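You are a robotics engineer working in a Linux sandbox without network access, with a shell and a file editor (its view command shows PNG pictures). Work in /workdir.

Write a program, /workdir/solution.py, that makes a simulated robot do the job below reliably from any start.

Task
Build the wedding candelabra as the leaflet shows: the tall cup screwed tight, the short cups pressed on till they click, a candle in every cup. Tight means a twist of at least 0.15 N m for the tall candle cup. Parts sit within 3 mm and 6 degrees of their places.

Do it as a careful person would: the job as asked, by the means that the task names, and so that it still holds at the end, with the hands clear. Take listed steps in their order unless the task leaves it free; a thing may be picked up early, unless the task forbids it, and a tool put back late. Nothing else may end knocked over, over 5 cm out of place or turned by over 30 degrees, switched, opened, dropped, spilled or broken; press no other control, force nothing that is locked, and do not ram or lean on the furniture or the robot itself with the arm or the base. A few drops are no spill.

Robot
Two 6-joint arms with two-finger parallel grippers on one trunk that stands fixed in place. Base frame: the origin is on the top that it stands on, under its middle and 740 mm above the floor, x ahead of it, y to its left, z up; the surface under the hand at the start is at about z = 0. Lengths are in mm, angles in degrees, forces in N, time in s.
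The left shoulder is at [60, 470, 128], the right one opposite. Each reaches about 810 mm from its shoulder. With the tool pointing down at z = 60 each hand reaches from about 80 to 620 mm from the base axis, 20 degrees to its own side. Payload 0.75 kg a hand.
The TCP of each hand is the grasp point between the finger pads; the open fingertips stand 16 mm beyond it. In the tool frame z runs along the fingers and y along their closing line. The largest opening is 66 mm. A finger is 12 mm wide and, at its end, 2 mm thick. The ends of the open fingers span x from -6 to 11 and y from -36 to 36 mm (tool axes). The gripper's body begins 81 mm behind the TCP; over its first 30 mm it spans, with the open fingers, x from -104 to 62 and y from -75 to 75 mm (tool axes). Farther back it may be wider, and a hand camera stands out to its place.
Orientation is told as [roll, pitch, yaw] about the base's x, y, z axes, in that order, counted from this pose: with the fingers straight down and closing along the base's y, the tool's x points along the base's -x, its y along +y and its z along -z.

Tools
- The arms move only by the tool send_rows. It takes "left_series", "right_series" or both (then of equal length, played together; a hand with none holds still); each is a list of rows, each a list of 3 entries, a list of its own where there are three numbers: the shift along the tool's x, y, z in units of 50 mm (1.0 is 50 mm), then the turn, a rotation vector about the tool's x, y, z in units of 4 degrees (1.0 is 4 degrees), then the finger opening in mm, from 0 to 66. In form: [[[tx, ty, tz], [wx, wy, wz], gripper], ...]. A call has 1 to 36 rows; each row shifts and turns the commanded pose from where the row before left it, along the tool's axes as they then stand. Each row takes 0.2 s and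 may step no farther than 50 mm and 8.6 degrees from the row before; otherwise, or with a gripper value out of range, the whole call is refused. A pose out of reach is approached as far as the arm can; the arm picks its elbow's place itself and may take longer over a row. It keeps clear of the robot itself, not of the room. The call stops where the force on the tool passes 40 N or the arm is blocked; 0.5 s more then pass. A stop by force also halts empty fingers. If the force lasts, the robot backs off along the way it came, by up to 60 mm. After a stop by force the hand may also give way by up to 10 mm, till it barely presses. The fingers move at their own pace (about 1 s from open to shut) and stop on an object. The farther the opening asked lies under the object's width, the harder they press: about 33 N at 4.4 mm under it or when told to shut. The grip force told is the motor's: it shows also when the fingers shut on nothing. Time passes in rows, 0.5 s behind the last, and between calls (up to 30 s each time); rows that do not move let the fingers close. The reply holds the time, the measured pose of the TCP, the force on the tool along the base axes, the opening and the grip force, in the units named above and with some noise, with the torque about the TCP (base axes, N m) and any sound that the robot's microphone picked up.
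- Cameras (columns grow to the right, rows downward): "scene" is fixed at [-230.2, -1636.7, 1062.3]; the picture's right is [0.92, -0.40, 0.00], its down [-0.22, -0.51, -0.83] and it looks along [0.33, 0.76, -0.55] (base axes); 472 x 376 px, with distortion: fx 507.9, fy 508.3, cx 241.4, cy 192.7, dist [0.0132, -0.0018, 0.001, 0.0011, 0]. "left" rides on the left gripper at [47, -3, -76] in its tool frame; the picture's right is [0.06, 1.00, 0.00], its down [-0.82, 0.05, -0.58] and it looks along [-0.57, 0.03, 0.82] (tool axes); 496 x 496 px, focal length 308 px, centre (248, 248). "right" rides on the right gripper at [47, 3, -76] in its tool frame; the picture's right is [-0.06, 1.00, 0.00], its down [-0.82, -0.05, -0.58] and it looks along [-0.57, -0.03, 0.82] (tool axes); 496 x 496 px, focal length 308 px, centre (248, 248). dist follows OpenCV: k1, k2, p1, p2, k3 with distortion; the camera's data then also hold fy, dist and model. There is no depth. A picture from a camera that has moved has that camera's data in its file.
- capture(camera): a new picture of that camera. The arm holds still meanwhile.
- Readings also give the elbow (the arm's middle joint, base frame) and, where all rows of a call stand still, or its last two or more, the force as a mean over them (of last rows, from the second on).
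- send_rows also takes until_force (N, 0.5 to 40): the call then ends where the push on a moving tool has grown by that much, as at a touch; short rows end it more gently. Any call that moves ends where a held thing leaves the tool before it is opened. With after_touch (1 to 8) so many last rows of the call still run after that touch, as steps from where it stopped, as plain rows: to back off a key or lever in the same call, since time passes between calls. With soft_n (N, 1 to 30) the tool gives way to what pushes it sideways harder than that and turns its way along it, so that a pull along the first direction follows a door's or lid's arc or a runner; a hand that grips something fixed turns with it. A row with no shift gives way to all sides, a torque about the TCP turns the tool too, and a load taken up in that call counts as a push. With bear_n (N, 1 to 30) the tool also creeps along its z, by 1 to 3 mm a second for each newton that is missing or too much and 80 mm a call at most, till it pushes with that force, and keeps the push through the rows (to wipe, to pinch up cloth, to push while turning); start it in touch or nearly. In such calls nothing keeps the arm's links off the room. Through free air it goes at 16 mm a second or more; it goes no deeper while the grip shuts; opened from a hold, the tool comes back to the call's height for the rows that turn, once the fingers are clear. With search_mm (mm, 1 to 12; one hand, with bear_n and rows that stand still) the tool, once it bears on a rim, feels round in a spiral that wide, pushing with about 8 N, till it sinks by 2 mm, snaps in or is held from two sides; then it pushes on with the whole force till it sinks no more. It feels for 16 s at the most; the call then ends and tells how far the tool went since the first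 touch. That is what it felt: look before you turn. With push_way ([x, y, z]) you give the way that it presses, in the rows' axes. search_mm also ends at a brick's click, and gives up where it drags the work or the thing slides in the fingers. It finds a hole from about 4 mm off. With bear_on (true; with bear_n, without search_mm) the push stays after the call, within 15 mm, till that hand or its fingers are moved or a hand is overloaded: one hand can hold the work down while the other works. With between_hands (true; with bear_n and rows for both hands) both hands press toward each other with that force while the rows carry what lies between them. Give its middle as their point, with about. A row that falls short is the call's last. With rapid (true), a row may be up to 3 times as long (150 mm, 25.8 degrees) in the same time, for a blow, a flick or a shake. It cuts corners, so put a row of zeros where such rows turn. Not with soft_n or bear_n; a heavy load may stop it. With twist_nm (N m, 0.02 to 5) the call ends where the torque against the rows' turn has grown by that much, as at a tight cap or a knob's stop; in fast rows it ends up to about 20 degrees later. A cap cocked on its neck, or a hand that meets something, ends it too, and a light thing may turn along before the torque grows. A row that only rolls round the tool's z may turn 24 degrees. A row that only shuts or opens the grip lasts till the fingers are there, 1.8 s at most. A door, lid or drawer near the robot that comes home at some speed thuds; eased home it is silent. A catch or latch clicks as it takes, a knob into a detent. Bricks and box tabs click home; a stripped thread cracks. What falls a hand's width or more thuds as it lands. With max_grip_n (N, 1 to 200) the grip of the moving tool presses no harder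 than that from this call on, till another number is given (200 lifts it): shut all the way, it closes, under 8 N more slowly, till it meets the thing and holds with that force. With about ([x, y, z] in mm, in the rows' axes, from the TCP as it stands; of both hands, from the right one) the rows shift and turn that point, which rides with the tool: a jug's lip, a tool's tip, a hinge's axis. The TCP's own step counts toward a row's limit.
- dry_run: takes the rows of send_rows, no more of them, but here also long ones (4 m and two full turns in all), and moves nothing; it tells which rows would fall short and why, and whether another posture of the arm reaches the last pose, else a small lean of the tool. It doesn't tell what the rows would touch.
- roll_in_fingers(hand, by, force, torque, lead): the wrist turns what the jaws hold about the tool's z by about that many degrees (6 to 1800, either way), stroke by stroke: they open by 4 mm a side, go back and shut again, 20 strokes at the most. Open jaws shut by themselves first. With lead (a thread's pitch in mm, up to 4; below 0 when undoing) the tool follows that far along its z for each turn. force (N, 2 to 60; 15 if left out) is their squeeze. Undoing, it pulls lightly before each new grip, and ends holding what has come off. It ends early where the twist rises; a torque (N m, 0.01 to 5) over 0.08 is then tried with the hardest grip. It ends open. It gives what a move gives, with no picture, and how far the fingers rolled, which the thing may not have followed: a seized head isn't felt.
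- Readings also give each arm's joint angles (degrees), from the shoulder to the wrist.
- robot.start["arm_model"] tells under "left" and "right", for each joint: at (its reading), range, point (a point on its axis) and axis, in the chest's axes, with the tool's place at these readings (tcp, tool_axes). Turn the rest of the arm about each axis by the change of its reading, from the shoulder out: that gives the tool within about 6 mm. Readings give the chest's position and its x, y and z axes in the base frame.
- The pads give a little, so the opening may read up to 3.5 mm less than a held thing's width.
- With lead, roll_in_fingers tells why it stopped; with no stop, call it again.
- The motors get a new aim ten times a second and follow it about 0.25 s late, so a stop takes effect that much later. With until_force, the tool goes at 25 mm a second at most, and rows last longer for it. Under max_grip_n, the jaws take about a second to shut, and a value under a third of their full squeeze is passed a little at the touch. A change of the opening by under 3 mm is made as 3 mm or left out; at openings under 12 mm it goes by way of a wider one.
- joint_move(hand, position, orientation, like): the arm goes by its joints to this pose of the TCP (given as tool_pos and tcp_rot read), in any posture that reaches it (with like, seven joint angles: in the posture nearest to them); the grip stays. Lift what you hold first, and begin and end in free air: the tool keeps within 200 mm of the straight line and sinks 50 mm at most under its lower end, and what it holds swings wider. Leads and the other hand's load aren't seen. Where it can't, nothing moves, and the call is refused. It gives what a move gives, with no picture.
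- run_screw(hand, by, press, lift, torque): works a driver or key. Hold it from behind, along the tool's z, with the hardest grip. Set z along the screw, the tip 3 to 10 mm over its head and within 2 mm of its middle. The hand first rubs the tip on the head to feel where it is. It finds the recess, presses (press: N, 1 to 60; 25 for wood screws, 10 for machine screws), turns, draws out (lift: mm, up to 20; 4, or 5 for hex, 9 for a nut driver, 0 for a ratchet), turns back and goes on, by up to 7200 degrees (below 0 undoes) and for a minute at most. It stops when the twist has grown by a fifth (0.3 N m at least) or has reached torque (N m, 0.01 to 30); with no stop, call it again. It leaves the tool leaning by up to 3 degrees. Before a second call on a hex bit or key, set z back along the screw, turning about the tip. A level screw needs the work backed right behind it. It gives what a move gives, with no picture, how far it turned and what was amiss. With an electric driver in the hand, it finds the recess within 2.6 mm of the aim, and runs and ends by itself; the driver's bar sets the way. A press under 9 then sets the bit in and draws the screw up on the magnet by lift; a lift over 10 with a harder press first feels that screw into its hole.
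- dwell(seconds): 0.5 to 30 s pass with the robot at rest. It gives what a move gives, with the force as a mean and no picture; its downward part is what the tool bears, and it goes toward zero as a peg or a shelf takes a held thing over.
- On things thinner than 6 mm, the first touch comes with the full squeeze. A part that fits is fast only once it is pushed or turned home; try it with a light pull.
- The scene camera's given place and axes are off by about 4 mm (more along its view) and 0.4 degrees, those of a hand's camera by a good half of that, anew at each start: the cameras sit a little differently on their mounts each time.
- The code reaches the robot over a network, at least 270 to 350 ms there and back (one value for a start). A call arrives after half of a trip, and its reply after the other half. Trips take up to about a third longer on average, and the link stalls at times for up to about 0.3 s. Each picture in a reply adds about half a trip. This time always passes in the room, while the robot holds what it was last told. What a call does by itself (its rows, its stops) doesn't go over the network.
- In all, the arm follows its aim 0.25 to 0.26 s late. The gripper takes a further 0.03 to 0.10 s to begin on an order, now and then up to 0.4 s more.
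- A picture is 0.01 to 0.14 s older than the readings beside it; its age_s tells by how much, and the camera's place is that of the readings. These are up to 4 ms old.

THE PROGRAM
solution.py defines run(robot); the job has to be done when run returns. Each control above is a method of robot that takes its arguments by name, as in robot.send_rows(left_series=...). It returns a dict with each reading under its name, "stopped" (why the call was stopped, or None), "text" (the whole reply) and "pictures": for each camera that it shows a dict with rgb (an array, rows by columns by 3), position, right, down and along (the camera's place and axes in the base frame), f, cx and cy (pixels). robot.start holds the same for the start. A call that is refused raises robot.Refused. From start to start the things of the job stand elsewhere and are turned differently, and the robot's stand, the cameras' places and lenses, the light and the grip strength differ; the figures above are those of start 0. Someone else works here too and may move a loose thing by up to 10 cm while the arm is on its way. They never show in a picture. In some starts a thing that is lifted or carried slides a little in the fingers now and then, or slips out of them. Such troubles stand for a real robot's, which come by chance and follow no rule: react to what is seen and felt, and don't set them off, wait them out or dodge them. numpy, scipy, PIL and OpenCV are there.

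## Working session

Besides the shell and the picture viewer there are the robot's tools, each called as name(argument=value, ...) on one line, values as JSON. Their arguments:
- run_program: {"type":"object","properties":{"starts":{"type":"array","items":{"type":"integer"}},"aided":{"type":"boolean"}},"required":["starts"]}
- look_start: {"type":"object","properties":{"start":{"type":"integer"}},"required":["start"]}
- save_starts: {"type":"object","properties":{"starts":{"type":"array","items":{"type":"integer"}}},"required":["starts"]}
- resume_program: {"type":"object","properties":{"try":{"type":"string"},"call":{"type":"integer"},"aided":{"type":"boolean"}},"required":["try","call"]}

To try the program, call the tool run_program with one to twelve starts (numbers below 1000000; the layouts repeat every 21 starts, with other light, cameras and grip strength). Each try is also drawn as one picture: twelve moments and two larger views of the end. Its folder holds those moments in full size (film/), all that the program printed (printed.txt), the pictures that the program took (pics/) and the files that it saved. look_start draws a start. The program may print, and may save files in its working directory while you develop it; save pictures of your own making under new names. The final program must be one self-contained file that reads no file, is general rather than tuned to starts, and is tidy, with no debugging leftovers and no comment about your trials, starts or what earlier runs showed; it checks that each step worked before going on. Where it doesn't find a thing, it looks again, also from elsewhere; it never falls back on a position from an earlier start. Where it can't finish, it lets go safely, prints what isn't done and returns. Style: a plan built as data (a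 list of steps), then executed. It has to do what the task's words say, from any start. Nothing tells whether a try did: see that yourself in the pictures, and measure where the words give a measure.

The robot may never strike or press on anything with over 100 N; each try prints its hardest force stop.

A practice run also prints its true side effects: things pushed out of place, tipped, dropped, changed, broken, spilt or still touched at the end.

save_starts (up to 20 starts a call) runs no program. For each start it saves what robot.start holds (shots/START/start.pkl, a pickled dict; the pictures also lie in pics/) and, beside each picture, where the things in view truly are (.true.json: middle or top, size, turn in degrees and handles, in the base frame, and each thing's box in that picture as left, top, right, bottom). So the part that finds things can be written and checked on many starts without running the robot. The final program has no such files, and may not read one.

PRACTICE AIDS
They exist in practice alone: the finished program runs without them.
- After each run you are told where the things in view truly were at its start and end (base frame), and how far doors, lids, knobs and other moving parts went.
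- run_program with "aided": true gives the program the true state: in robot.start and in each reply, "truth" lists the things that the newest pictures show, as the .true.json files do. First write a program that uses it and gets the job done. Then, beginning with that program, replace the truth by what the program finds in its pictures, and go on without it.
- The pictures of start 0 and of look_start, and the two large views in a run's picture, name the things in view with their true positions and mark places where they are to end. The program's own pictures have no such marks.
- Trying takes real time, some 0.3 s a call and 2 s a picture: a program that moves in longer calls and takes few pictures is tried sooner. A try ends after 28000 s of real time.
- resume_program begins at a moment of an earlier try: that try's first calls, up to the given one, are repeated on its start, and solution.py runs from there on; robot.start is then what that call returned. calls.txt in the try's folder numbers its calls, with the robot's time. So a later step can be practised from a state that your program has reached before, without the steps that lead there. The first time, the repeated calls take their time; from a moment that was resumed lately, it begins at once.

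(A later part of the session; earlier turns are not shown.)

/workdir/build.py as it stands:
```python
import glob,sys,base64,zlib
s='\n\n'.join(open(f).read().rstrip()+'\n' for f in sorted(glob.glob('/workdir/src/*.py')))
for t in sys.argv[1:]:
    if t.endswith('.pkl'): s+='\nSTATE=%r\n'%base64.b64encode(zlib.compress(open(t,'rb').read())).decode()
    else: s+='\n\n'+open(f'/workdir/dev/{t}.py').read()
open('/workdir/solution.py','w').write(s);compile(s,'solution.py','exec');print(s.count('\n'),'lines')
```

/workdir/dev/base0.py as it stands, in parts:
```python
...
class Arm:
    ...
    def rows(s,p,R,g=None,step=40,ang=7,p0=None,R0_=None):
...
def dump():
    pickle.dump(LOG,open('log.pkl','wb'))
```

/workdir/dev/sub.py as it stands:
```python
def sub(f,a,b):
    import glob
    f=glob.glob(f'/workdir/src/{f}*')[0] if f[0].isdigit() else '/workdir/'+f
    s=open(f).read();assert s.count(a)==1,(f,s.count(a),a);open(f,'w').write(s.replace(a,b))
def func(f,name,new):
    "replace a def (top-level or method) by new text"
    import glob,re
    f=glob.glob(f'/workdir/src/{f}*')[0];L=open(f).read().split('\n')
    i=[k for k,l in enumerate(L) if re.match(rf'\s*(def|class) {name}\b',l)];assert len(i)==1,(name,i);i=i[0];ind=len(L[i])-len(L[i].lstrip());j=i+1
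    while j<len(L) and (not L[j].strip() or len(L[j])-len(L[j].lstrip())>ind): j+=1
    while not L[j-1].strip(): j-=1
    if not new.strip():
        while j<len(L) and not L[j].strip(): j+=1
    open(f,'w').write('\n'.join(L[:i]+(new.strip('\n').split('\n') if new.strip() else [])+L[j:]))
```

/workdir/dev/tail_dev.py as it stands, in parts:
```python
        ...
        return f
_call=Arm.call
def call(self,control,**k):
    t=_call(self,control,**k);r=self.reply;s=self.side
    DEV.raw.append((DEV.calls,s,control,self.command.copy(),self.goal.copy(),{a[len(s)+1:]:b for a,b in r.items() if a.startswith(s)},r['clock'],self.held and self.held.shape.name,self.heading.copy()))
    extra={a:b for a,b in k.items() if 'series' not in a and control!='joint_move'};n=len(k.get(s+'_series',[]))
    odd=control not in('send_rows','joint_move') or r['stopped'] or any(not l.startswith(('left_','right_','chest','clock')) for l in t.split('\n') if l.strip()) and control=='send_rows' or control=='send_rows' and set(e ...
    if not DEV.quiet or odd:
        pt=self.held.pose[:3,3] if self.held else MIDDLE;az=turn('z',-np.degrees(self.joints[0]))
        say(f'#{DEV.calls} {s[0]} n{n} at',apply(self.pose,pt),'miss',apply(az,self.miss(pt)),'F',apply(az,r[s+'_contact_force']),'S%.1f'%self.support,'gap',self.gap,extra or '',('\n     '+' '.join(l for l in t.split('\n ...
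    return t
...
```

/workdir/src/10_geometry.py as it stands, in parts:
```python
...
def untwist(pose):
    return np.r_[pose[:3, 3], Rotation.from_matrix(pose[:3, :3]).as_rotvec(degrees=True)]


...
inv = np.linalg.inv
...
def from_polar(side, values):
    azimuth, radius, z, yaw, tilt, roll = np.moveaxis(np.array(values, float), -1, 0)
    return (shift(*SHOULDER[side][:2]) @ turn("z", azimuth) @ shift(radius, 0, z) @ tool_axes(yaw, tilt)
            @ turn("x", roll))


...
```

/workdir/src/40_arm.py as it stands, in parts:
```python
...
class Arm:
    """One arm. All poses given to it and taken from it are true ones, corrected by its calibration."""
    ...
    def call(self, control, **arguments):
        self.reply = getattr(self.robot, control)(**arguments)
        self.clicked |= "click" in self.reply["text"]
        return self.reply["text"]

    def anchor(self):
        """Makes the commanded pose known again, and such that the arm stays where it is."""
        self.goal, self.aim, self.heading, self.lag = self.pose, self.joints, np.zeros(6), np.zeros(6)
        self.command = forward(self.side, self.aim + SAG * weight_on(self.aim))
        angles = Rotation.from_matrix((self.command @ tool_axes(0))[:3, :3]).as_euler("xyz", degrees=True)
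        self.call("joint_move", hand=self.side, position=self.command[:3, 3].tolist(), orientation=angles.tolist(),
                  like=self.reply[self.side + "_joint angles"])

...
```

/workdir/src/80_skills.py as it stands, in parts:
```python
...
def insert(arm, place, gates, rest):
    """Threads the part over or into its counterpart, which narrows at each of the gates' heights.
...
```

```bash
cd /workdir && python3 - <<'E'
import sys;sys.path.insert(0,'/workdir/dev')
from sub import *
sub('40','''self.clicked |= "click" in self.reply["text"]''','''self.clicked |= any(sound in self.reply["text"] for sound in ("snap", "click"))''')
sub('dev/tail_dev.py',"any(not l.startswith(('left_','right_','chest','clock')) for l in t.split('\\n') if l.strip())","any(not l.startswith(SKIP) for l in t.split('\\n') if l.strip())")
sub('dev/tail_dev.py',"if not l.startswith(('left_','right_','chest','clock')))[:420]","if not l.startswith(SKIP))[:420]")
sub('dev/tail_dev.py',"_call=Arm.call","SKIP=('left_','right_','chest','clock','right joints allow','left joints allow');_call=Arm.call")
E
cat > dev/tail_dry.py <<'E'
_run=run
def run(robot):
    _run(robot)
    a=Arm(robot,'right');a.reply=robot.dwell(seconds=.5);a.anchor();out=[]
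    for z in(18,50):
      for az in(0,50,100,-60):
        for tilt in(0,15,30,42):
          for yaw in(0,45,90,-90):
            cmd=a.command;rows=[]
            for r in range(290,110,-10):
                P=from_polar('right',(az,r,z,yaw,tilt,0));s=untwist(inv(cmd)@P);rows.append([(s[:3]/50).tolist(),(s[3:]/4).tolist(),66]);cmd=P
            try: t=robot.dry_run(right_series=rows)['text']
            except robot.Refused as e: t='REF'+str(e)
            out.append((z,az,tilt,yaw,t))
    pickle.dump(out,open('dry.pkl','wb'))
E
python3 build.py tail_dev tail_all tail_dry runs/015_start3/state_7.pkl
```

```text
1649 lines
```

resume_program(try="015_start3", call=600, aided=true)

```text
start 3: the program crashed; ended at 1553 s after 302 calls; force stops 0; side effects: none; picture: runs/017_start3/film.png
truly, at the start (base frame, mm): marble plinth middle [339.0, -169.0, 58.0], turned -85.0 degrees; rose ring middle [455.0, -365.0, 19.0], turned -90.0 degrees; candelabra column middle [441.0, -568.0, 28.0], turned 160.0 degrees; candelabra crosspiece middle [256.0, -388.0, 18.0], turned -32.0 degrees; drip dish middle [112.0, -135.0, 7.0], turned 36.0 degrees; drip dish middle [217.0, 73.0, 7.0], turned -164.0 degrees; drip dish middle [281.0, -37.0, 7.0], turned -80.0 degrees; drip dish middle [548.0, 99.0, 7.0], turned -76.0 degrees; dinner candle middle [421.0, -38.0, 63.0], turned -74.0 degrees; dinner candle middle [407.0, 10.0, 63.0], turned -74.0 degrees; dinner candle middle [393.0, 58.0, 63.0], turned -74.0 degrees; dinner candle middle [379.0, 106.0, 63.0], turned -74.0 degrees; dinner candle middle [365.0, 154.0, 63.0], turned -74.0 degrees; tall candle cup middle [180.0, -574.0, 30.0], turned 151.0 degrees; short candle cup middle [91.0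, -210.0, 20.0], turned -56.0 degrees; short candle cup middle [486.0, -206.0, 20.0], turned -70.0 degrees
truly, at the end (base frame, mm): marble plinth middle [338.0, -170.0, 58.0], turned -87.0 degrees; rose ring middle [339.0, -168.0, 43.0], turned -88.0 degrees; candelabra column middle [339.0, -170.0, 62.0], turned -109.0 degrees; candelabra crosspiece middle [339.0, -169.0, 108.0], turned 3.0 degrees; drip dish middle [424.0, -165.0, 118.0], turned -1.0 degrees; drip dish middle [336.0, -84.0, 118.0], turned 167.0 degrees; drip dish middle [343.0, -254.0, 118.0], turned -39.0 degrees; drip dish middle [255.0, -174.0, 118.0], turned -94.0 degrees; dinner candle middle [421.0, -38.0, 63.0], turned -74.0 degrees; dinner candle middle [393.0, 58.0, 63.0], turned -74.0 degrees; dinner candle middle [379.0, 106.0, 63.0], turned -74.0 degrees; dinner candle middle [365.0, 154.0, 63.0], turned -74.0 degrees; tall candle cup middle [338.0, -170.0, 135.0], turned -160.0 degrees; short candle cup middle [424.0, -166.0, 136.0], turned -103.0 degrees; short candle cup middle [263.0, 218.0, 20.0], turned -176.0 degrees; short candle cup middle [343.0, -254.0, 136.0], turned -122.0 degrees
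right short cup: the short cup does not click
near short cup: no hand can bring a short cup to its place
near short cup: no hand can bring a short cup to its place
near short cup: no hand can bring a short cup to its place
near short cup: no hand can bring a short cup to its place
EXC Trouble('the near short cup cannot be put in its place')
Traceback (most recent call last):
  File "solution.py", line 1636, in run
    a=Arm(robot,'right');a.reply=robot.dwell(seconds=.5);a.anchor();out=[]
  File "solution.py", line 603, in __init__
    self.camera_bias = shift(*((self.reading @ mount_of(side))[:3, 3] - robot.start["pictures"][side]["position"]))
                                                                        ~~~~~~~~~~~~~~~~~~~~~~~^^^^^^
KeyError: 'right'
```

```bash
cd /workdir && grep -E "^STEP|^!!|^>> (take|press|let_go)|heard|^== " runs/017_start3/log.txt | cut -c1-190; awk '/^>> insert short/{n++} n==3' runs/017_start3/log.txt | awk '/^!!/{exit} 1' | cut -c1-130| sed 's/ r n1 at//' | tail -48
```

```text
STEP 8 far short cup clock 1151.2
>> take short cup right [  88.7 -208.7    0.0] [ 83.8 266.4  32.0   6.2   0.0  -0.0] -> [ 40.2 477.3 148.0   2.5   0.0  -0.0] cost 2.5
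>> let_go short cup off [0.3 0.1 2.3]
>> press_home 
     heard: snap
== state 8 at call 661
STEP 9 left short cup clock 1245.6
>> take short cup right [ 364.0 -368.0    0.0] [ 18.6 324.2  32.0   1.4   0.0  -0.0] -> [ 54.7 476.9 148.0  -2.1   0.0  -0.0] cost 2.3
>> let_go short cup off [-0.2 -0.2  2.9]
>> press_home 
     heard: snap
== state 9 at call 732
STEP 10 right short cup clock 1336.4
>> take short cup right [ 482.5 -206.7   -0.0] [ 32.3 499.5  33.2  57.7  20.0   0.0] -> [ 37.7 358.3 149.2   5.0  20.0  -0.0] cost 4.8
>> let_go short cup off [0.6 0.1 2.4]
>> press_home 
!! right short cup: the short cup does not click
>> take short cup right [286.0 144.7   0.0] [ 69.8 658.0  33.8   0.2  30.0   0.0] -> [ 71.8 514.7  33.8  -1.8  30.0  -0.0] cost 5.4
>> let_go short cup off [ 3.0 -0.1  0.8]
>> take short cup right [220.0  16.0   0.0] [ 71.8 515.1  32.6  -1.8  10.0  -0.0] -> [ 37.7 358.4 148.6   5.0  10.0   0.0] cost 4.6
>> let_go short cup off [ 0.4 -0.3  2.8]
>> press_home 
     heard: snap
== state 10 at call 894
STEP 11 near short cup clock 1544.6
!! near short cup: no hand can bring a short cup to its place
!! near short cup: no hand can bring a short cup to its place
!! near short cup: no hand can bring a short cup to its place
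!! near short cup: no hand can bring a short cup to its place
#764 [ 340.7 -253.2  131.5] miss [-0.2  0.6 -0.3] F [ 0.6 -1.2  0.1] S-0.1 gap 28.9  
#765 [ 341.9 -254.2  131.8] miss [ 0.1 -0.9 -0.0] F [-0.2  0.1  0.1] S-0.3 gap 28.9  
#766 [ 341.3 -253.0  131.8] miss [ 0.4  0.4 -0.0] F [ 2.1  0.0 -0.3] S-0.7 gap 28.9  
#767 [ 341.3 -252.9  128.7] miss [ 0.4  0.5 -3.2] F [-2.3 -0.0 -1.2] S-0.8 gap 28.9  
#768 [ 341.3 -252.9  127.7] miss [ 0.5  0.5 -4.1] F [-2.4 -0.5  0.0] S-0.1 gap 28.9  
#769 [ 341.5 -253.1  125.7] miss [ 0.5  0.1 -6.1] F [-4.1 -0.1  0.0] S0.6 gap 28.9  
#770 [ 341.6 -253.0  125.5] miss [ 0.6  0.2 -6.3] F [-2.3  0.3  3.1] S2.7 gap 28.9  
#771 [ 341.9 -253.3  123.4] miss [ 0.7 -0.2 -8.4] F [-1.2  0.2  3.3] S2.9 gap 28.9  
#772 [ 341.5 -253.8  119.2] miss [ 0.1 -0.3 -0.2] F [ 6.4 -0.0  1.1] S0.4 gap 28.9  
#773 [ 341.6 -253.7  118.8] miss [ 0.2 -0.4  1.4] F [-0.2 -0.2  6.2] S5.8 gap 28.9  
#774 [ 341.9 -253.5  118.2] miss [ 0.6 -0.3  2.9] F [-2.6 -0.2 11.3] S10.7 gap 28.9  
>> let_go short cup off [0.6 0.1 2.4]
#775 [ 341.9 -253.5  118.4] miss [ 0.6 -0.3  3.1] F [-0.1  0.7  5.3] S4.9 gap 28.9  
#776 [ 342.2 -253.3  118.4] miss [ 0.9 -0.4  3.0] F [ 2.3 -0.2  0.9] S0.3 gap 39.9  
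#777 r n9 at [ 346.9 -252.1  189.8] miss [ 0.4 -2.1 -2.6] F [-0.1 -0.5 -3.2] S-2.8 gap 39.9  
#778 look ('drip dish', [344.0, -253.0, 118.0], -39.0, 0) ('candle cup', [344.0, -254.0, 137.0], -119.0, 0) ('bra column', [339.0,
   fit36 short cup q0.74 d [-0.7 -0.3  2.3  0.0 -0.0 -0.0] at [ 340.9 -254.2  118.1] lean 0.0 yaw 42.6
>> press_home 
#779 [ 346.6 -252.0  191.7] miss [ 0.2 -1.8 -0.7] F [ 1.0  0.5 -3.8] S-3.6 gap 0.0  
#780 [ 343.3 -254.4  185.9] miss [ 1.3 -1.8 -0.8] F [ 4.3 -0.1  1.3] S0.2 gap 0.0  
#781 [ 341.5 -253.9  180.5] miss [ 0.1 -0.3 -0.6] F [ 0.5 -0.9  1.7] S1.6 gap 0.0  
#782 [ 341.1 -253.7  175.5] miss [-0.1  0.0  0.0] F [1.5 0.0 3.0] S2.4 gap 0.0  
#783 [ 341.1 -254.0  170.6] miss [-0.2 -0.1  0.7] F [-0.1  0.7  2.5] S2.1 gap 0.0  
#784 [ 341.2 -254.0  166.2] miss [-0.1 -0.2  0.3] F [ 1.1 -0.5  3.1] S2.5 gap 0.0  
#785 [ 340.0 -253.7  162.9] miss [-1.0  0.8  0.0] F [0.8 0.6 2.3] S1.8 gap 0.0  
#786 [ 340.6 -253.6  160.8] miss [-0.4  0.5  0.9] F [-0.1 -0.1  2.7] S2.3 gap 0.0  
#787 [ 341.2 -253.5  159.2] miss [0.1 0.2 2.3] F [-0.4  0.2  5.9] S5.6 gap 0.0  
#788 [ 342.1 -252.9  158.0] miss [1.2 0.1 4.2] F [ 1.0 -0.4  8.8] S8.0 gap 0.0  
#789 [ 342.0 -253.1  156.3] miss [ 1.0 -0.0  5.5] F [ 1.0 -1.1 10.6] S9.9 gap 0.0  
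#790 [ 341.4 -253.9  155.8] miss [ 0.0 -0.3  4.9] F [2.4 0.1 6.0] S6.3 gap 0.0  
#791 [ 341.3 -254.1  155.7] miss [-0.2 -0.4  4.8] F [ 2.3  0.1 10.7] S10.4 gap 0.0  
#792 [ 341.3 -254.2  155.6] miss [-0.2 -0.4  4.7] F [2.1 0.7 9.1] S9.4 gap 0.0  
#793 [ 341.2 -254.3  155.4] miss [-0.4 -0.5  4.5] F [ 0.8  0.6 10.0] S10.4 gap 0.0  
#794 [ 341.1 -254.2  155.2] miss [-0.4 -0.3  4.3] F [ 0.3 -0.2 12.4] S12.7 gap 0.0  
#795 [ 341.1 -254.3  155.1] miss [-0.5 -0.4  4.2] F [ 1.5  1.0 18.1] S17.4 gap 0.0  
#796 [ 341.0 -254.4  154.9] miss [-0.6 -0.4  4.0] F [ 0.4 -0.1 13.9] S14.3 gap 0.0  
#797 [ 340.9 -254.4  154.8] miss [-0.7 -0.3  3.9] F [ 2.0  0.2 19.6] S18.8 gap 0.0  
#798 [ 340.8 -254.4  154.7] miss [-0.7 -0.3  3.8] F [ 1.0 -0.3 19.6] S19.8 gap 0.0  
#799 [ 340.8 -254.5  154.5] miss [-0.8 -0.4  3.6] F [ 3.6  0.0 24.2] S23.2 gap 0.0  
#800 [ 340.7 -254.5  154.4] miss [-0.9 -0.3  3.5] F [ 1.9  0.3 25.3] S24.4 gap 0.0  
#801 [ 340.8 -254.5  154.3] miss [-0.8 -0.4  3.4] F [ 0.3  0.3 26.4] S26.1 gap 0.0  
#802 [ 340.7 -254.4  154.2] miss [-0.8 -0.2  3.3] F [ 2.7 -0.2 32.2] S31.2 gap 0.0  
#803 [ 340.7 -254.4  154.1] miss [-0.8 -0.2  3.2] F [ 3.1 -0.5 33.3] S32.6 gap 0.0  
#804 [ 340.6 -254.4  154.1] miss [-0.9 -0.2  3.2] F [ 1.0 -0.4 33.2] S33.0 gap 0.0  
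#805 [ 340.6 -254.5  154.0] miss [-1.0 -0.2  3.2] F [ 0.4  0.4 32.4] S32.1 gap 0.0  
#806 [ 340.6 -254.5  154.0] miss [-1.0 -0.2  3.2] F [ 1.1 -0.8 36.4] S36.0 gap 0.0  
#807 [ 340.7 -254.5  154.4] miss [-0.9 -0.3  3.5] F [-1.0 -1.9  2.3] S1.9 gap 0.0  
#808 r n10 at [ 339.0 -254.8  198.3] miss [-1.6  0.8 -1.1] F [ 0.2 -0.2 -4.5] S-4.2 gap 0.0  
```

```bash
cd /workdir && awk '/^!! right short/{p=1} p' runs/017_start3/log.txt | grep -vE " n1 at" | cut -c1-200 | head -40; grep -c . runs/017_start3/calls.txt
```

```text
!! right short cup: the short cup does not click
>> recover 
>> take short cup right [286.0 144.7   0.0] [ 69.8 658.0  33.8   0.2  30.0   0.0] -> [ 71.8 514.7  33.8  -1.8  30.0  -0.0] cost 5.4
#811 r n31 at [285.4 148.1  82.0] miss [-0.0  1.7  6.5] F [0.1 0.6 1.5] S1.5 gap 0.0  
#813 look ('candle cup', [263.0, 218.0, 20.0], -176.0, 180) ('ner candle', [365.0, 154.0, 63.0], -74.0, 0) ('ner candle', [379.0, 106.0, 63.0], -74.0, 0)
   fit37 short cup q0.56 d [ 0.6 -0.1  0.0  0.0  0.0 -0.0] at [286.6 144.6   0.0] lean 0.0 yaw -0.0
#824 r n11 at [284.5 143.2  22.7] miss [ -1.8   1.5 -13.6] F [-0.7  1.3 -3.3] S-3.1 gap 29.1  
>> set_down 
#825 r n10 at [219.6  15.5  29.7] miss [-0.6  0.2 -5.3] F [ 6.7 -0.6 -1.6] S-1.1 gap 29.1  
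#826 look ('drip dish', [336.0, -84.0, 118.0], 167.0, 0) ('ner candle', [393.0, 58.0, 63.0], -74.0, 0) ('ner candle', [379.0, 106.0, 63.0], -74.0, 0)
   fit38 short cup q0.73 d [ 0.3 -0.0 -1.5  0.2 -0.2 -0.4] at [219.7  14.9  30.5] lean 0.5 yaw 70.1
   fit39 short cup q0.73 d [ 0.3  0.1 -1.6  0.6 -0.2 -0.3] at [219.7  14.8  30.6] lean 0.7 yaw 69.8
>> let_go short cup off [ 3.0 -0.1  0.8]
#838 r n9 at [226.2  19.5  73.9] miss [ 0.3 -2.0 -4.9] F [ 0.2  0.4 -3.1] S-2.8 gap 40.1  
>> take short cup right [220.0  16.0   0.0] [ 71.8 515.1  32.6  -1.8  10.0  -0.0] -> [ 37.7 358.4 148.6   5.0  10.0   0.0] cost 4.6
#839 r n10 at [223.7  18.3  76.4] miss [-0.2 -2.7  2.1] F [ 1.4 -0.6  2.8] S2.7 gap 40.1  
#841 look ('drip dish', [336.0, -84.0, 118.0], 167.0, 0) ('ner candle', [393.0, 58.0, 63.0], -74.0, 0) ('ner candle', [379.0, 106.0, 63.0], -74.0, 0)
   fit40 short cup q0.65 d [ 1.7 -3.8  0.0  0.0 -0.0 -0.0] at [224.2  16.3   0.0] lean 0.0 yaw 70.0
#850 r n11 at [222.9  15.7  33.6] miss [-0.8  1.1 -7.0] F [-1.4  0.1 -3.7] S-3.6 gap 28.9  
>> sight_seat 
#851 look ('drip dish', [336.0, -84.0, 118.0], 167.0, 0) ('ner candle', [393.0, 58.0, 63.0], -74.0, 0) ('ner candle', [379.0, 106.0, 63.0], -74.0, 0)
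   fit41 short cup q0.71 d [ 0.8  0.0 -1.1  0.0 -0.5 -0.0] at [222.5  15.3  34.8] lean 0.3 yaw 70.6
   fit42 short cup q0.71 d [ 0.9  0.0 -1.2  0.0 -0.6 -0.0] at [222.5  15.3  34.9] lean 0.2 yaw 70.6
#852 r n31 at [ 312.7 -220.9  174.4] miss [ 0.8 -1.8 -2.6] F [0.8 0.5 2.4] S1.8 gap 28.9  
#853 look ('drip dish', [343.0, -254.0, 118.0], -39.0, 0) ('ble plinth', [338.0, -170.0, 58.0], -87.0, 0) ('candle cup', [338.0, -170.0, 135.0], -160.0, 0)
   fit43 short cup q0.70 d [ 0.1  0.0 -0.2  0.0  0.1 -0.0] at [ 312.4 -220.7  174.6] lean 0.6 yaw 42.2
   fit44 short cup q0.73 d [-0.7 -0.0  0.6  0.0 -1.4 -0.0] at [ 313.7 -219.6  173.8] lean 1.0 yaw 42.2
#854 r n7 at [ 372.0 -286.5  177.3] miss [ 0.5 -0.1  0.0] F [-5.4 -0.1 -3.0] S-1.4 gap 28.9  
#855 look ('drip dish', [343.0, -254.0, 118.0], -39.0, 0) ('bra column', [339.0, -170.0, 62.0], -109.0, 0) ('ble plinth', [338.0, -170.0, 58.0], -87.0, 0)
   fit45 short cup q0.70 d [-0.0  0.0  0.1 -0.1 -0.1  0.1] at [ 372.0 -285.8  177.6] lean 0.4 yaw 42.6
   fit46 short cup q0.69 d [-0.4 -0.1  0.5  0.3 -0.7 -0.1] at [ 372.8 -285.5  177.1] lean 0.6 yaw 42.6
#856 r n10 at [ 340.4 -253.9  150.0] miss [-0.8  0.0 -2.2] F [ 1.0 -0.3  1.8] S1.3 gap 28.9  
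#857 look ('drip dish', [343.0, -254.0, 118.0], -39.0, 0) ('bra column', [339.0, -170.0, 62.0], -109.0, 0) ('ble plinth', [338.0, -170.0, 58.0], -87.0, 0)
   fit47 short cup q0.70 d [-0.1 -0.0  0.1 -0.0 -0.1  0.0] at [ 340.3 -253.5  149.9] lean 0.3 yaw 42.9
   fit48 short cup q0.74 d [-0.7 -0.1  0.8  0.2 -1.4 -0.1] at [ 341.5 -252.6  149.2] lean 1.0 yaw 43.0
   fit49 drip dish q0.82 d [-0.8 -0.1  0.5  0.0  0.0 -0.0] at [ 340.4 -253.6  111.5] lean 0.0 yaw 2.6
   fit50 arm's end q0.80 d [-0.4 -0.4 -0.9  0.0 -0.0  0.0] at [ 340.1 -254.0   89.6] lean 0.0 yaw 2.6
>> insert short cup [ 340.1 -254.0  115.6] held [ 9.7  0.1 29.8 -0.1  9.6  0.0]
>> let_go short cup off [ 0.4 -0.3  2.8]
#874 r n9 at [ 342.6 -252.7  190.6] miss [-1.6 -0.2 -0.7] F [ 0.1  0.4 -4.0] S-3.7 gap 39.9  
902
```

View /workdir/runs/017_start3/film.png

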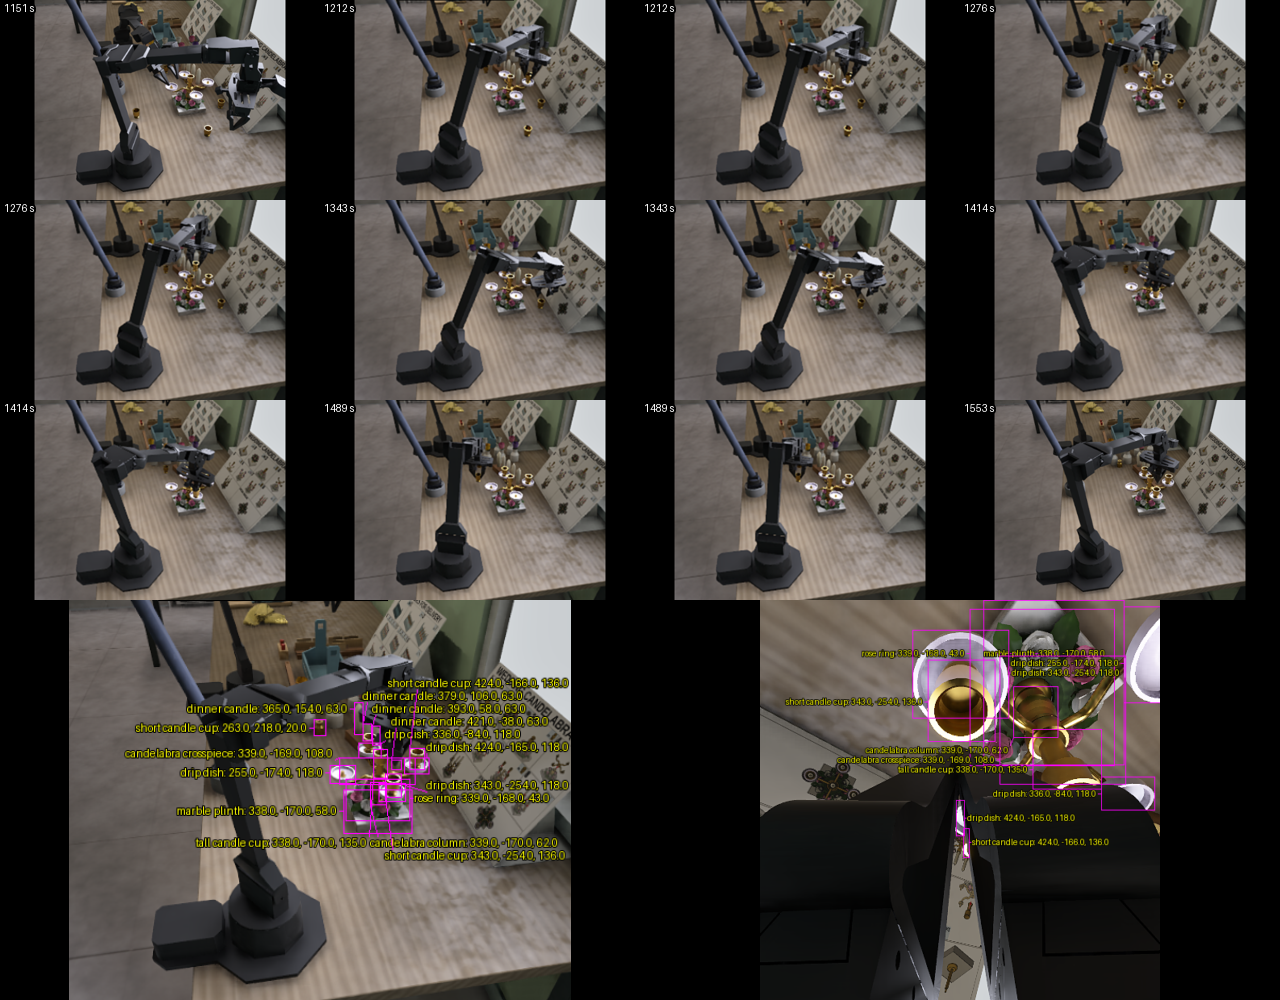

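```bash
cd /workdir; ls; wc -l src/*.py; cat build.py; ls dev runs
```

```text
build.py
dev
mont.py
pics
runs
shots
solution.py
src
start0
view
  136 src/10_geometry.py
  177 src/20_shapes.py
  254 src/30_vision.py
  163 src/40_arm.py
  104 src/50_calibration.py
  232 src/60_bench.py
  103 src/70_grips.py
  221 src/80_skills.py
  129 src/90_plan.py
 1519 total
import glob,sys,base64,zlib
s='\n\n'.join(open(f).read().rstrip()+'\n' for f in sorted(glob.glob('/workdir/src/*.py')))
for t in sys.argv[1:]:
    if t.endswith('.pkl'): s+='\nSTATE=%r\n'%base64.b64encode(zlib.compress(open(t,'rb').read())).decode()
    else: s+='\n\n'+open(f'/workdir/dev/{t}.py').read()
open('/workdir/solution.py','w').write(s);compile(s,'solution.py','exec');print(s.count('\n'),'lines')
dev:
SS.pkl
ana.py
base0.py
bench0.pkl
bench1.pkl
bench11.pkl
bench13.pkl
bench16.pkl
bench18.pkl
bench3.pkl
cal.py
cal0.pkl
cal1.pkl
cal11.pkl
cal13.pkl
cal16.pkl
cal18.pkl
cal3.pkl
det0.py
det1.py
det2.py
drift.py
drift2.py
exp1.py
exp2.py
fing.py
fitk.py
fric.py
gfit.py
kin0.py
lag.py
lag2.py
lay.py
m1.py
obs.py
off.py
plan0.py
prof.py
raw.py
rect.py
show.py
stiff.py
stiff2.py
sub.py
sv.py
tail_all.py
tail_dev.py
tail_drift.py
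tail_dry.py
tail_fric.py
tail_ring.py
tail_servo.py
tail_survey.py
tail_t1.py
truepose.py
v1.py
v2.py

runs:
002_start1
003_start0
004_start0
004_start4
004_start8
005_start4
006_start4
007_start17
007_start2
007_start4
008_start0
008_start1
008_start11
008_start13
008_start16
008_start18
008_start3
009_start1
009_start16
010_start0
010_start1
011_start0
011_start1
011_start2
011_start3
011_start5
012_start0
012_start1
013_start0
013_start1
013_start3
014_start0
015_start0
015_start3
016_start3
017_start3
```

```bash
cd /workdir; cat src/00* src/10* src/20*
```

```text
"""Builds the wedding candelabra as its leaflet shows.

Each arm first calibrates itself against the plinth and the drip dishes. The parts are then found in the hand
cameras' pictures and measured by fitting their known shapes to the edges seen: on the table, in the fingers,
and in their places. Lengths are in mm, angles in degrees (joint angles in radians), poses are 4x4 matrices.
"""
from dataclasses import dataclass, field
from itertools import combinations, product

import cv2
import numpy as np
from scipy import ndimage
from scipy.spatial.transform import Rotation


class Trouble(Exception):
    """A step did not work; the message says what was seen or felt."""


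# ---------------------------------------------------------------- poses and kinematics

def shift(x=0.0, y=0.0, z=0.0):
    x, y, z = np.broadcast_arrays(x, y, z)
    pose = np.tile(np.eye(4), x.shape + (1, 1))
    pose[..., :3, 3] = np.stack([x, y, z], -1)
    return pose


def turn(axis, degrees):
    angle = np.radians(degrees)
    i, j = {"x": (1, 2), "y": (2, 0), "z": (0, 1)}[axis]
    pose = np.tile(np.eye(4), np.shape(angle) + (1, 1))
    pose[..., i, i] = pose[..., j, j] = np.cos(angle)
    pose[..., j, i] = np.sin(angle)
    pose[..., i, j] = -np.sin(angle)
    return pose


def twist(values):
    """The pose given by a shift (three numbers) and a rotation vector (three more)."""
    pose = shift(*values[:3])
    pose[:3, :3] = Rotation.from_rotvec(values[3:], degrees=True).as_matrix()
    return pose


def untwist(pose):
    return np.r_[pose[:3, 3], Rotation.from_matrix(pose[:3, :3]).as_rotvec(degrees=True)]


def apply(pose, points):
    return np.asarray(points, float) @ pose[:3, :3].T + pose[:3, 3]


def norm(vectors):
    return np.linalg.norm(vectors, axis=-1)


def wrap(degrees, period=360.0):
    return (degrees + period / 2) % period - period / 2


def yaw_of(pose):
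    return np.degrees(np.arctan2(pose[1, 0], pose[0, 0]))


def lean_of(pose):
    return np.degrees(np.arccos(np.clip(pose[2, 2], -1, 1)))


def tool_axes(azimuth, tilt=0.0):
    """Fingers down, camera looking along the azimuth, fingertips tilted forward."""
    return turn("z", azimuth) @ turn("y", 180.0 - np.asarray(tilt))


inv = np.linalg.inv
SHOULDER = {"right": np.array([60.0, -470.0, 128.0]), "left": np.array([60.0, 470.0, 128.0])}
UPPER_ARM, ELBOW_OFFSET, FOREARM, HAND = 300.0, 60.0, 300.0, 199.7
JOINT_MIN = np.radians([-150, -55, 32, -110, 16, -150])
JOINT_MAX = np.radians([150, 72, 165, 110, 121, 150])


def forward(side, joints):
    q = np.moveaxis(np.degrees(joints), -1, 0)
    return (shift(*SHOULDER[side]) @ turn("z", q[0]) @ turn("y", q[1]) @ shift(ELBOW_OFFSET, 0, UPPER_ARM)
            @ turn("y", q[2]) @ shift(z=FOREARM) @ turn("z", q[3]) @ turn("y", q[4]) @ turn("z", q[5])
            @ shift(z=HAND))


def inverse(side, pose):
    """Joint angles with the elbow up; for a pose out of reach, those of the stretched arm."""
    wrist = pose[..., :3, 3] - HAND * pose[..., :3, 2] - SHOULDER[side]
    upper, skew = np.hypot(UPPER_ARM, ELBOW_OFFSET), np.arctan2(ELBOW_OFFSET, UPPER_ARM)
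    bend = np.arccos(np.clip((norm(wrist) ** 2 - upper ** 2 - FOREARM ** 2) / (2 * upper * FOREARM), -1, 1))
    waist = np.arctan2(wrist[..., 1], wrist[..., 0])
    shoulder = (np.arctan2(norm(wrist[..., :2]), wrist[..., 2]) - skew
                - np.arctan2(FOREARM * np.sin(bend), upper + FOREARM * np.cos(bend)))
    m = turn("y", -np.degrees(shoulder + bend + skew)) @ turn("z", -np.degrees(waist)) @ pose
    return np.stack([waist, shoulder, bend + skew, np.arctan2(m[..., 1, 2], m[..., 0, 2]),
                     np.arccos(np.clip(m[..., 2, 2], -1, 1)), np.arctan2(m[..., 2, 1], -m[..., 2, 0])], -1)


def polar(side, pose):
    """Azimuth, radius and height of a tool pose about the shoulder; its yaw from that azimuth, its tilt and roll."""
    x, y = pose[:2, 3] - SHOULDER[side][:2]
    azimuth = np.degrees(np.arctan2(y, x))
    yaw, pitch, roll = Rotation.from_matrix((pose @ tool_axes(0))[:3, :3]).as_euler("ZYX", degrees=True)
    return np.array([azimuth, np.hypot(x, y), pose[2, 3], wrap(yaw - azimuth), -pitch, -roll])


def from_polar(side, values):
    azimuth, radius, z, yaw, tilt, roll = np.moveaxis(np.array(values, float), -1, 0)
    return (shift(*SHOULDER[side][:2]) @ turn("z", azimuth) @ shift(radius, 0, z) @ tool_axes(yaw, tilt)
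            @ turn("x", roll))


def sweep(side, start, end, stride, eased=False):
    """Poses from one set of polar values to another, at most a stride (and a quarter as many degrees) apart."""
    change = end - start
    length = norm([np.radians(change[0]) * max(start[1], end[1]), change[1], change[2]])
    angle = norm([change[0] + change[3], change[4], change[5]])
    count = int(max(length, 4 * angle) / stride * (1.57 if eased else 1)) + 1
    shares = np.arange(1, count + 1) / count
    return from_polar(side, start + np.outer((1 - np.cos(np.pi * shares)) / 2 if eased else shares, change))


def least_squares(residuals, start, spread, noise, rounds=4, expected=None):
    """Robust Gauss-Newton; each unknown is held to its expected value by its spread."""
    x = np.array(start, float)
    expected = np.zeros(len(x)) if expected is None else expected
    for _ in range(rounds):
        r = residuals(x)
        jacobian = np.array([residuals(x + step) - r for step in 1e-3 * np.eye(len(x))]).T / 1e-3
        weight = 0.1 / (noise ** 2 + r ** 2)
        normal = jacobian.T @ (jacobian * weight[:, None]) + np.diag(spread ** -2.0)
        x -= np.linalg.solve(normal, jacobian.T @ (weight * r) + (x - expected) / spread ** 2)
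    return x
# ---------------------------------------------------------------- the parts' shapes

def circle(radius, z, count, phase=0.0):
    angle = np.radians(phase + np.arange(count) * 360.0 / count)
    return np.c_[radius * np.cos(angle), radius * np.sin(angle), np.full(count, float(z))]


class Lathe:
    """A turned solid, given by the corners (radius, height) of its section, counter-clockwise."""

    def __init__(self, *corners):
        self.corners = np.array(corners, float)
        self.steps = np.roll(self.corners, -1, 0) - self.corners
        self.normals = self.steps[:, ::-1] * [1, -1] / norm(self.steps)[:, None]
        section = np.zeros((520, 280), np.uint8)
        cv2.fillPoly(section, [np.int32(self.corners * 4)], 1)
        self.section = cv2.erode(section, np.ones((3, 3))) > 0

    def contains(self, points):
        row, column = np.int32(points[..., 2] * 4), np.int32(norm(points[..., :2]) * 4)
        return self.section[row.clip(0, 519), column.clip(0, 279)] & (row > 0)

    def edges(self, eye):
        """Points on the outlines and sharp rims seen from eye, and the edges' directions there."""
        points, ways = [], []
        for i, ((radius, z), step, normal) in enumerate(zip(self.corners, self.steps, self.normals)):
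            if radius > 0:
                rim = circle(radius, z, int(np.clip(radius * 2.5, 12, 56)))
                sight = np.c_[rim[:, :2] @ eye[:2] / radius - radius, eye[2] - rim[:, 2]]
                before, after = sight @ self.normals[i - 1] > 0, sight @ normal > 0
                rim = rim[(before != after) | (before & (normal @ self.normals[i - 1] < 0.55))]
                points.append(rim)
                ways.append(np.cross([0, 0, 1], rim) / radius)
            count = int(norm(step) / 2.5)
            if count and normal[0] > 0.3:
                r, h = (self.corners[i] + np.outer((np.arange(count) + 0.5) / count, step)).T
                cosine = (r - normal[1] * (eye[2] - h) / normal[0]) / max(norm(eye[:2]), 1e-6)
                r, h, cosine = (values[abs(cosine) < 1] for values in (r, h, cosine))
                for sign in (-1, 1):
                    angle = np.arctan2(eye[1], eye[0]) + sign * np.arccos(cosine)
                    outward = np.c_[np.cos(angle), np.sin(angle)]
                    points.append(np.c_[outward * r[:, None], h])
                    ways.append(np.c_[outward * step[0], np.full(len(h), step[1])] / norm(step))
        return np.vstack(points), np.vstack(ways)


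class Block:
    """A square prism. Its edges are those of its top, and with upright=True its two outlines as well."""

    def __init__(self, half, bottom, top, count, upright=False):
        self.half, self.bottom, self.top, self.count, self.upright = half, bottom, top, count, upright

    def contains(self, points):
        z = points[..., 2]
        return (abs(points[..., :2]).max(-1) < self.half - 0.3) & (z > self.bottom) & (z < self.top - 0.3)

    def edges(self, eye):
        points, ways = [], []
        along = np.linspace(-0.85, 0.85, self.count)
        for quarter in turn("z", np.arange(4) * 90.0):
            points.append(apply(quarter, [(self.half, self.half * s, self.top) for s in along]))
            ways.append(np.tile(quarter[:3, 1], (self.count, 1)))
            x, y, _ = apply(quarter.T, eye)
            if self.upright and (x > self.half) != (y > self.half):
                heights = np.arange(self.bottom + 4, self.top, 3.0)
                points.append(apply(quarter, [(self.half, self.half, z) for z in heights]))
                ways.append(np.tile([0, 0, 1.0], (len(heights), 1)))
        return np.vstack(points), np.vstack(ways)


@dataclass(eq=False)
class Shape:
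    name: str
    solids: list            # (solid, its place in the part)
    bulk: list              # (x, y, radius, top): upright cylinders that enclose the part
    marks: list = ()        # (colour, points, weight): the colours by which it is spotted
    period: float = 0.0     # the turn after which it looks the same; 0 for a round part
    width: float = 0.0      # where the fingers hold it
    grip_height: float = 0.0
    core: float = np.inf    # seen from close by, only the edges this near its axis are true to the model

    @property
    def height(self):
        return max(top for *_, top in self.bulk)

    @property
    def underside(self):
        return np.vstack([circle(r, 0, int(r / 3) + 1) + (x, y, 0)
                          for x, y, radius, _ in self.bulk for r in np.arange(radius, 0, -15)])

    def hides(self, points, eye):
        """Which of the points lie behind the part, seen from eye."""
        rays = (eye - points) / norm(eye - points)[:, None]
        probes = points[:, None] + rays[:, None] * np.r_[1.2:12:1.2, 12:130:2.5][:, None]
        return np.any([solid.contains(probes - place).any(1) for solid, place in self.solids], 0)

    def edges(self, eye):
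        found = [solid.edges(eye - place) for solid, place in self.solids]
        points = np.vstack([points + place for (points, _), (_, place) in zip(found, self.solids)])
        seen = ~self.hides(points, eye) & ((norm(eye) > 220) | (norm(points[:, :2]) < self.core))
        return points[seen], np.vstack([ways for _, ways in found])[seen]


def round_part(name, section, width, grip_height, marks):
    solid = Lathe(*section)
    return Shape(name, [(solid, MIDDLE)], [(0, 0, *solid.corners.max(0))], marks, 0, width, grip_height)


def brass_marks(*heights):
    return [("brass", circle(6, z, 4), 1 / len(heights)) for z in heights]


MIDDLE = np.zeros(3)
ARM_ENDS = circle(85, 0, 4)
ROSES = circle(48, 0, 8)
PLINTH_TOP, DOME_TOP, POST_TOP, STUD_TOP = 24.0, 34.0, 104.0, 117.0
PAN_TOP, STEP_TOP, PIN_TOP = 21.0, 26.0, 38.0

SLAB = Shape("plinth", [(Block(64.7, 0, 22, 14), MIDDLE)],
             [(0, 0, 22, DOME_TOP), (0, 0, 5, STUD_TOP)] + [(x, y, 46, 23) for x, y, _ in circle(46, 0, 4, 45)],
             [("white", np.r_[circle(55, 22, 4), circle(77, 22, 4, 45), circle(60, 22, 8, 22.5)], 0.8),
              ("white", np.r_[circle(77, 22, 4), circle(84, 22, 8, 22.5)], -0.8),
              ("brass", circle(13, 28, 6), 0.3)], period=90)
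POST = Shape("post", [(Lathe((0, 22), (22, 22), (22, 26), (15, 32), (9, DOME_TOP), (0, DOME_TOP)), MIDDLE),
                      (Block(4.5, DOME_TOP, POST_TOP, 3, upright=True), MIDDLE),
                      (Lathe((0, POST_TOP), (3, POST_TOP), (3, 116), (2.2, STUD_TOP), (0, STUD_TOP)), MIDDLE)],
             [(0, 0, 6.5, STUD_TOP)], period=90)
ROSE = Lathe((0, 12), (6, 13), (12, 21), (14, 30), (12.5, 35), (8, 38), (0, 39))
RING = Shape("rose ring", [(Lathe((22.7, 0), (57, 0), (57, 8), (22.7, 8)), MIDDLE)] + [(ROSE, p) for p in ROSES],
             [(0, 0, 71, 16)] + [(x, y, 14, 39) for x, y, _ in ROSES],
             [("pink", np.vstack([circle(8, 32, 5) + p for p in ROSES[::2]]), 0.7), ("green", circle(28, 8, 8), 0.4)],
             period=90, width=28, grip_height=32, core=25)
ARM_END = Shape("arm's end", [(Lathe((0, 18), (11.7, 18), (11.9, PAN_TOP), (7, PAN_TOP), (7, STEP_TOP), (4, STEP_TOP),
                                     (4, 36), (2.7, PIN_TOP), (0, PIN_TOP)), MIDDLE)], [(0, 0, 12.5, PIN_TOP)])
CROSSPIECE = Shape("crosspiece",
                   [(Lathe((0, 0), (15, 0), (15, 14), (0, 14)), MIDDLE), (Block(4.9, 14, 14, 4), MIDDLE)]
                   + [(ARM_END.solids[0][0], p) for p in ARM_ENDS],
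                   [(0, 0, 15, 14)] + [(x, y, 12.5, PIN_TOP) for x, y, _ in ARM_ENDS]
                   + [(x, y, 5, 18) for r in (24, 38, 52, 66) for x, y, _ in circle(r, 0, 4)],
                   [("brass", circle(10, 12, 4, 45), 0.25), ("brass", np.r_[circle(30, 8, 4), circle(55, 8, 4)], 0.3),
                    ("brass", np.r_[circle(79, 21, 4), circle(91, 21, 4)], 0.55)], period=90, width=30, grip_height=16)
COLUMN = round_part("column", [(7, 0), (14, 0), (13.7, 3), (9.5, 7), (9.5, 12), (14.6, 19), (16.4, 27), (14.5, 36),
                               (9, 45), (13.8, 51), (14.4, 55.7), (7.4, 55.8)], 33, 36, brass_marks(12, 27, 39))
TALL_CUP = round_part("tall cup", [(0, 0), (11.4, 0), (11.4, 3), (8.8, 6), (8.8, 31), (14, 36), (14.1, 57.3),
                                   (15.5, 58.3), (15.6, 59.7), (12.4, 59.7), (11.3, 56), (11, 38), (0, 38)], 31, 53,
                      brass_marks(12, 33, 48))
SHORT_CUP = round_part("short cup", [(0, 0), (11.7, 0), (11.7, 3), (8.5, 6), (8.5, 11), (14.1, 15.3), (14.2, 36.3),
                                     (15.5, 37.3), (15.6, 38.7), (12.4, 38.7), (11.3, 35), (11, 17), (0, 17)], 31, 32,
                       brass_marks(12, 21, 33))
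DISH = round_part("drip dish", [(8.5, 0.7), (12, 0), (25.4, 2.2), (27.1, 12.8), (24.2, 12.7), (24.2, 4), (7.2, 3.7)],
                  54, 18, [("white", circle(18, 8, 8), 1.0), ("white", circle(36, 8, 8), -0.8)])
CANDLE = round_part("candle", [(0, 0), (10.6, 0), (10.4, 91.5), (9, 100.5), (3.4, 109), (0, 109)], 21, 75,
                    [("wax", circle(3, z, 4), 0.34) for z in (37, 62, 87)]
                    + [("wax", circle(25, z, 8), -0.3) for z in (37, 62, 87)])
RACK_FLOOR = 8.0
RACK = Shape("candle rack", [(Block(25, 0, 30, 2), np.array([x, 0.0, 0.0])) for x in range(-100, 101, 50)],
             [(x, 0, 29, 30) for x in range(-100, 101, 25)], period=180)


@dataclass(eq=False)
class Thing:
    shape: Shape
    pose: np.ndarray        # in the base frame; while it is held, in the tool's frame
    placed: bool = False

    @property
    def xy(self):
        return self.pose[:2, 3]

    @property
    def bulk(self):
        """Cylinders (x, y, radius, top) that stand on the table and enclose the thing."""
        x, y, radius, top = np.transpose(self.shape.bulk)
        lean = np.sin(np.radians(lean_of(self.pose)))
        shares = np.linspace(0, 1, 2 + int(lean * self.shape.height / 12)) if lean > 0.1 else [1]
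        ends = [apply(self.pose, np.c_[x, y, top * share]) for share in shares]
        return np.vstack([np.c_[end[:, :2], radius, end[:, 2] + radius * lean] for end in ends])cat: 'src/00*': No such file or directory
```

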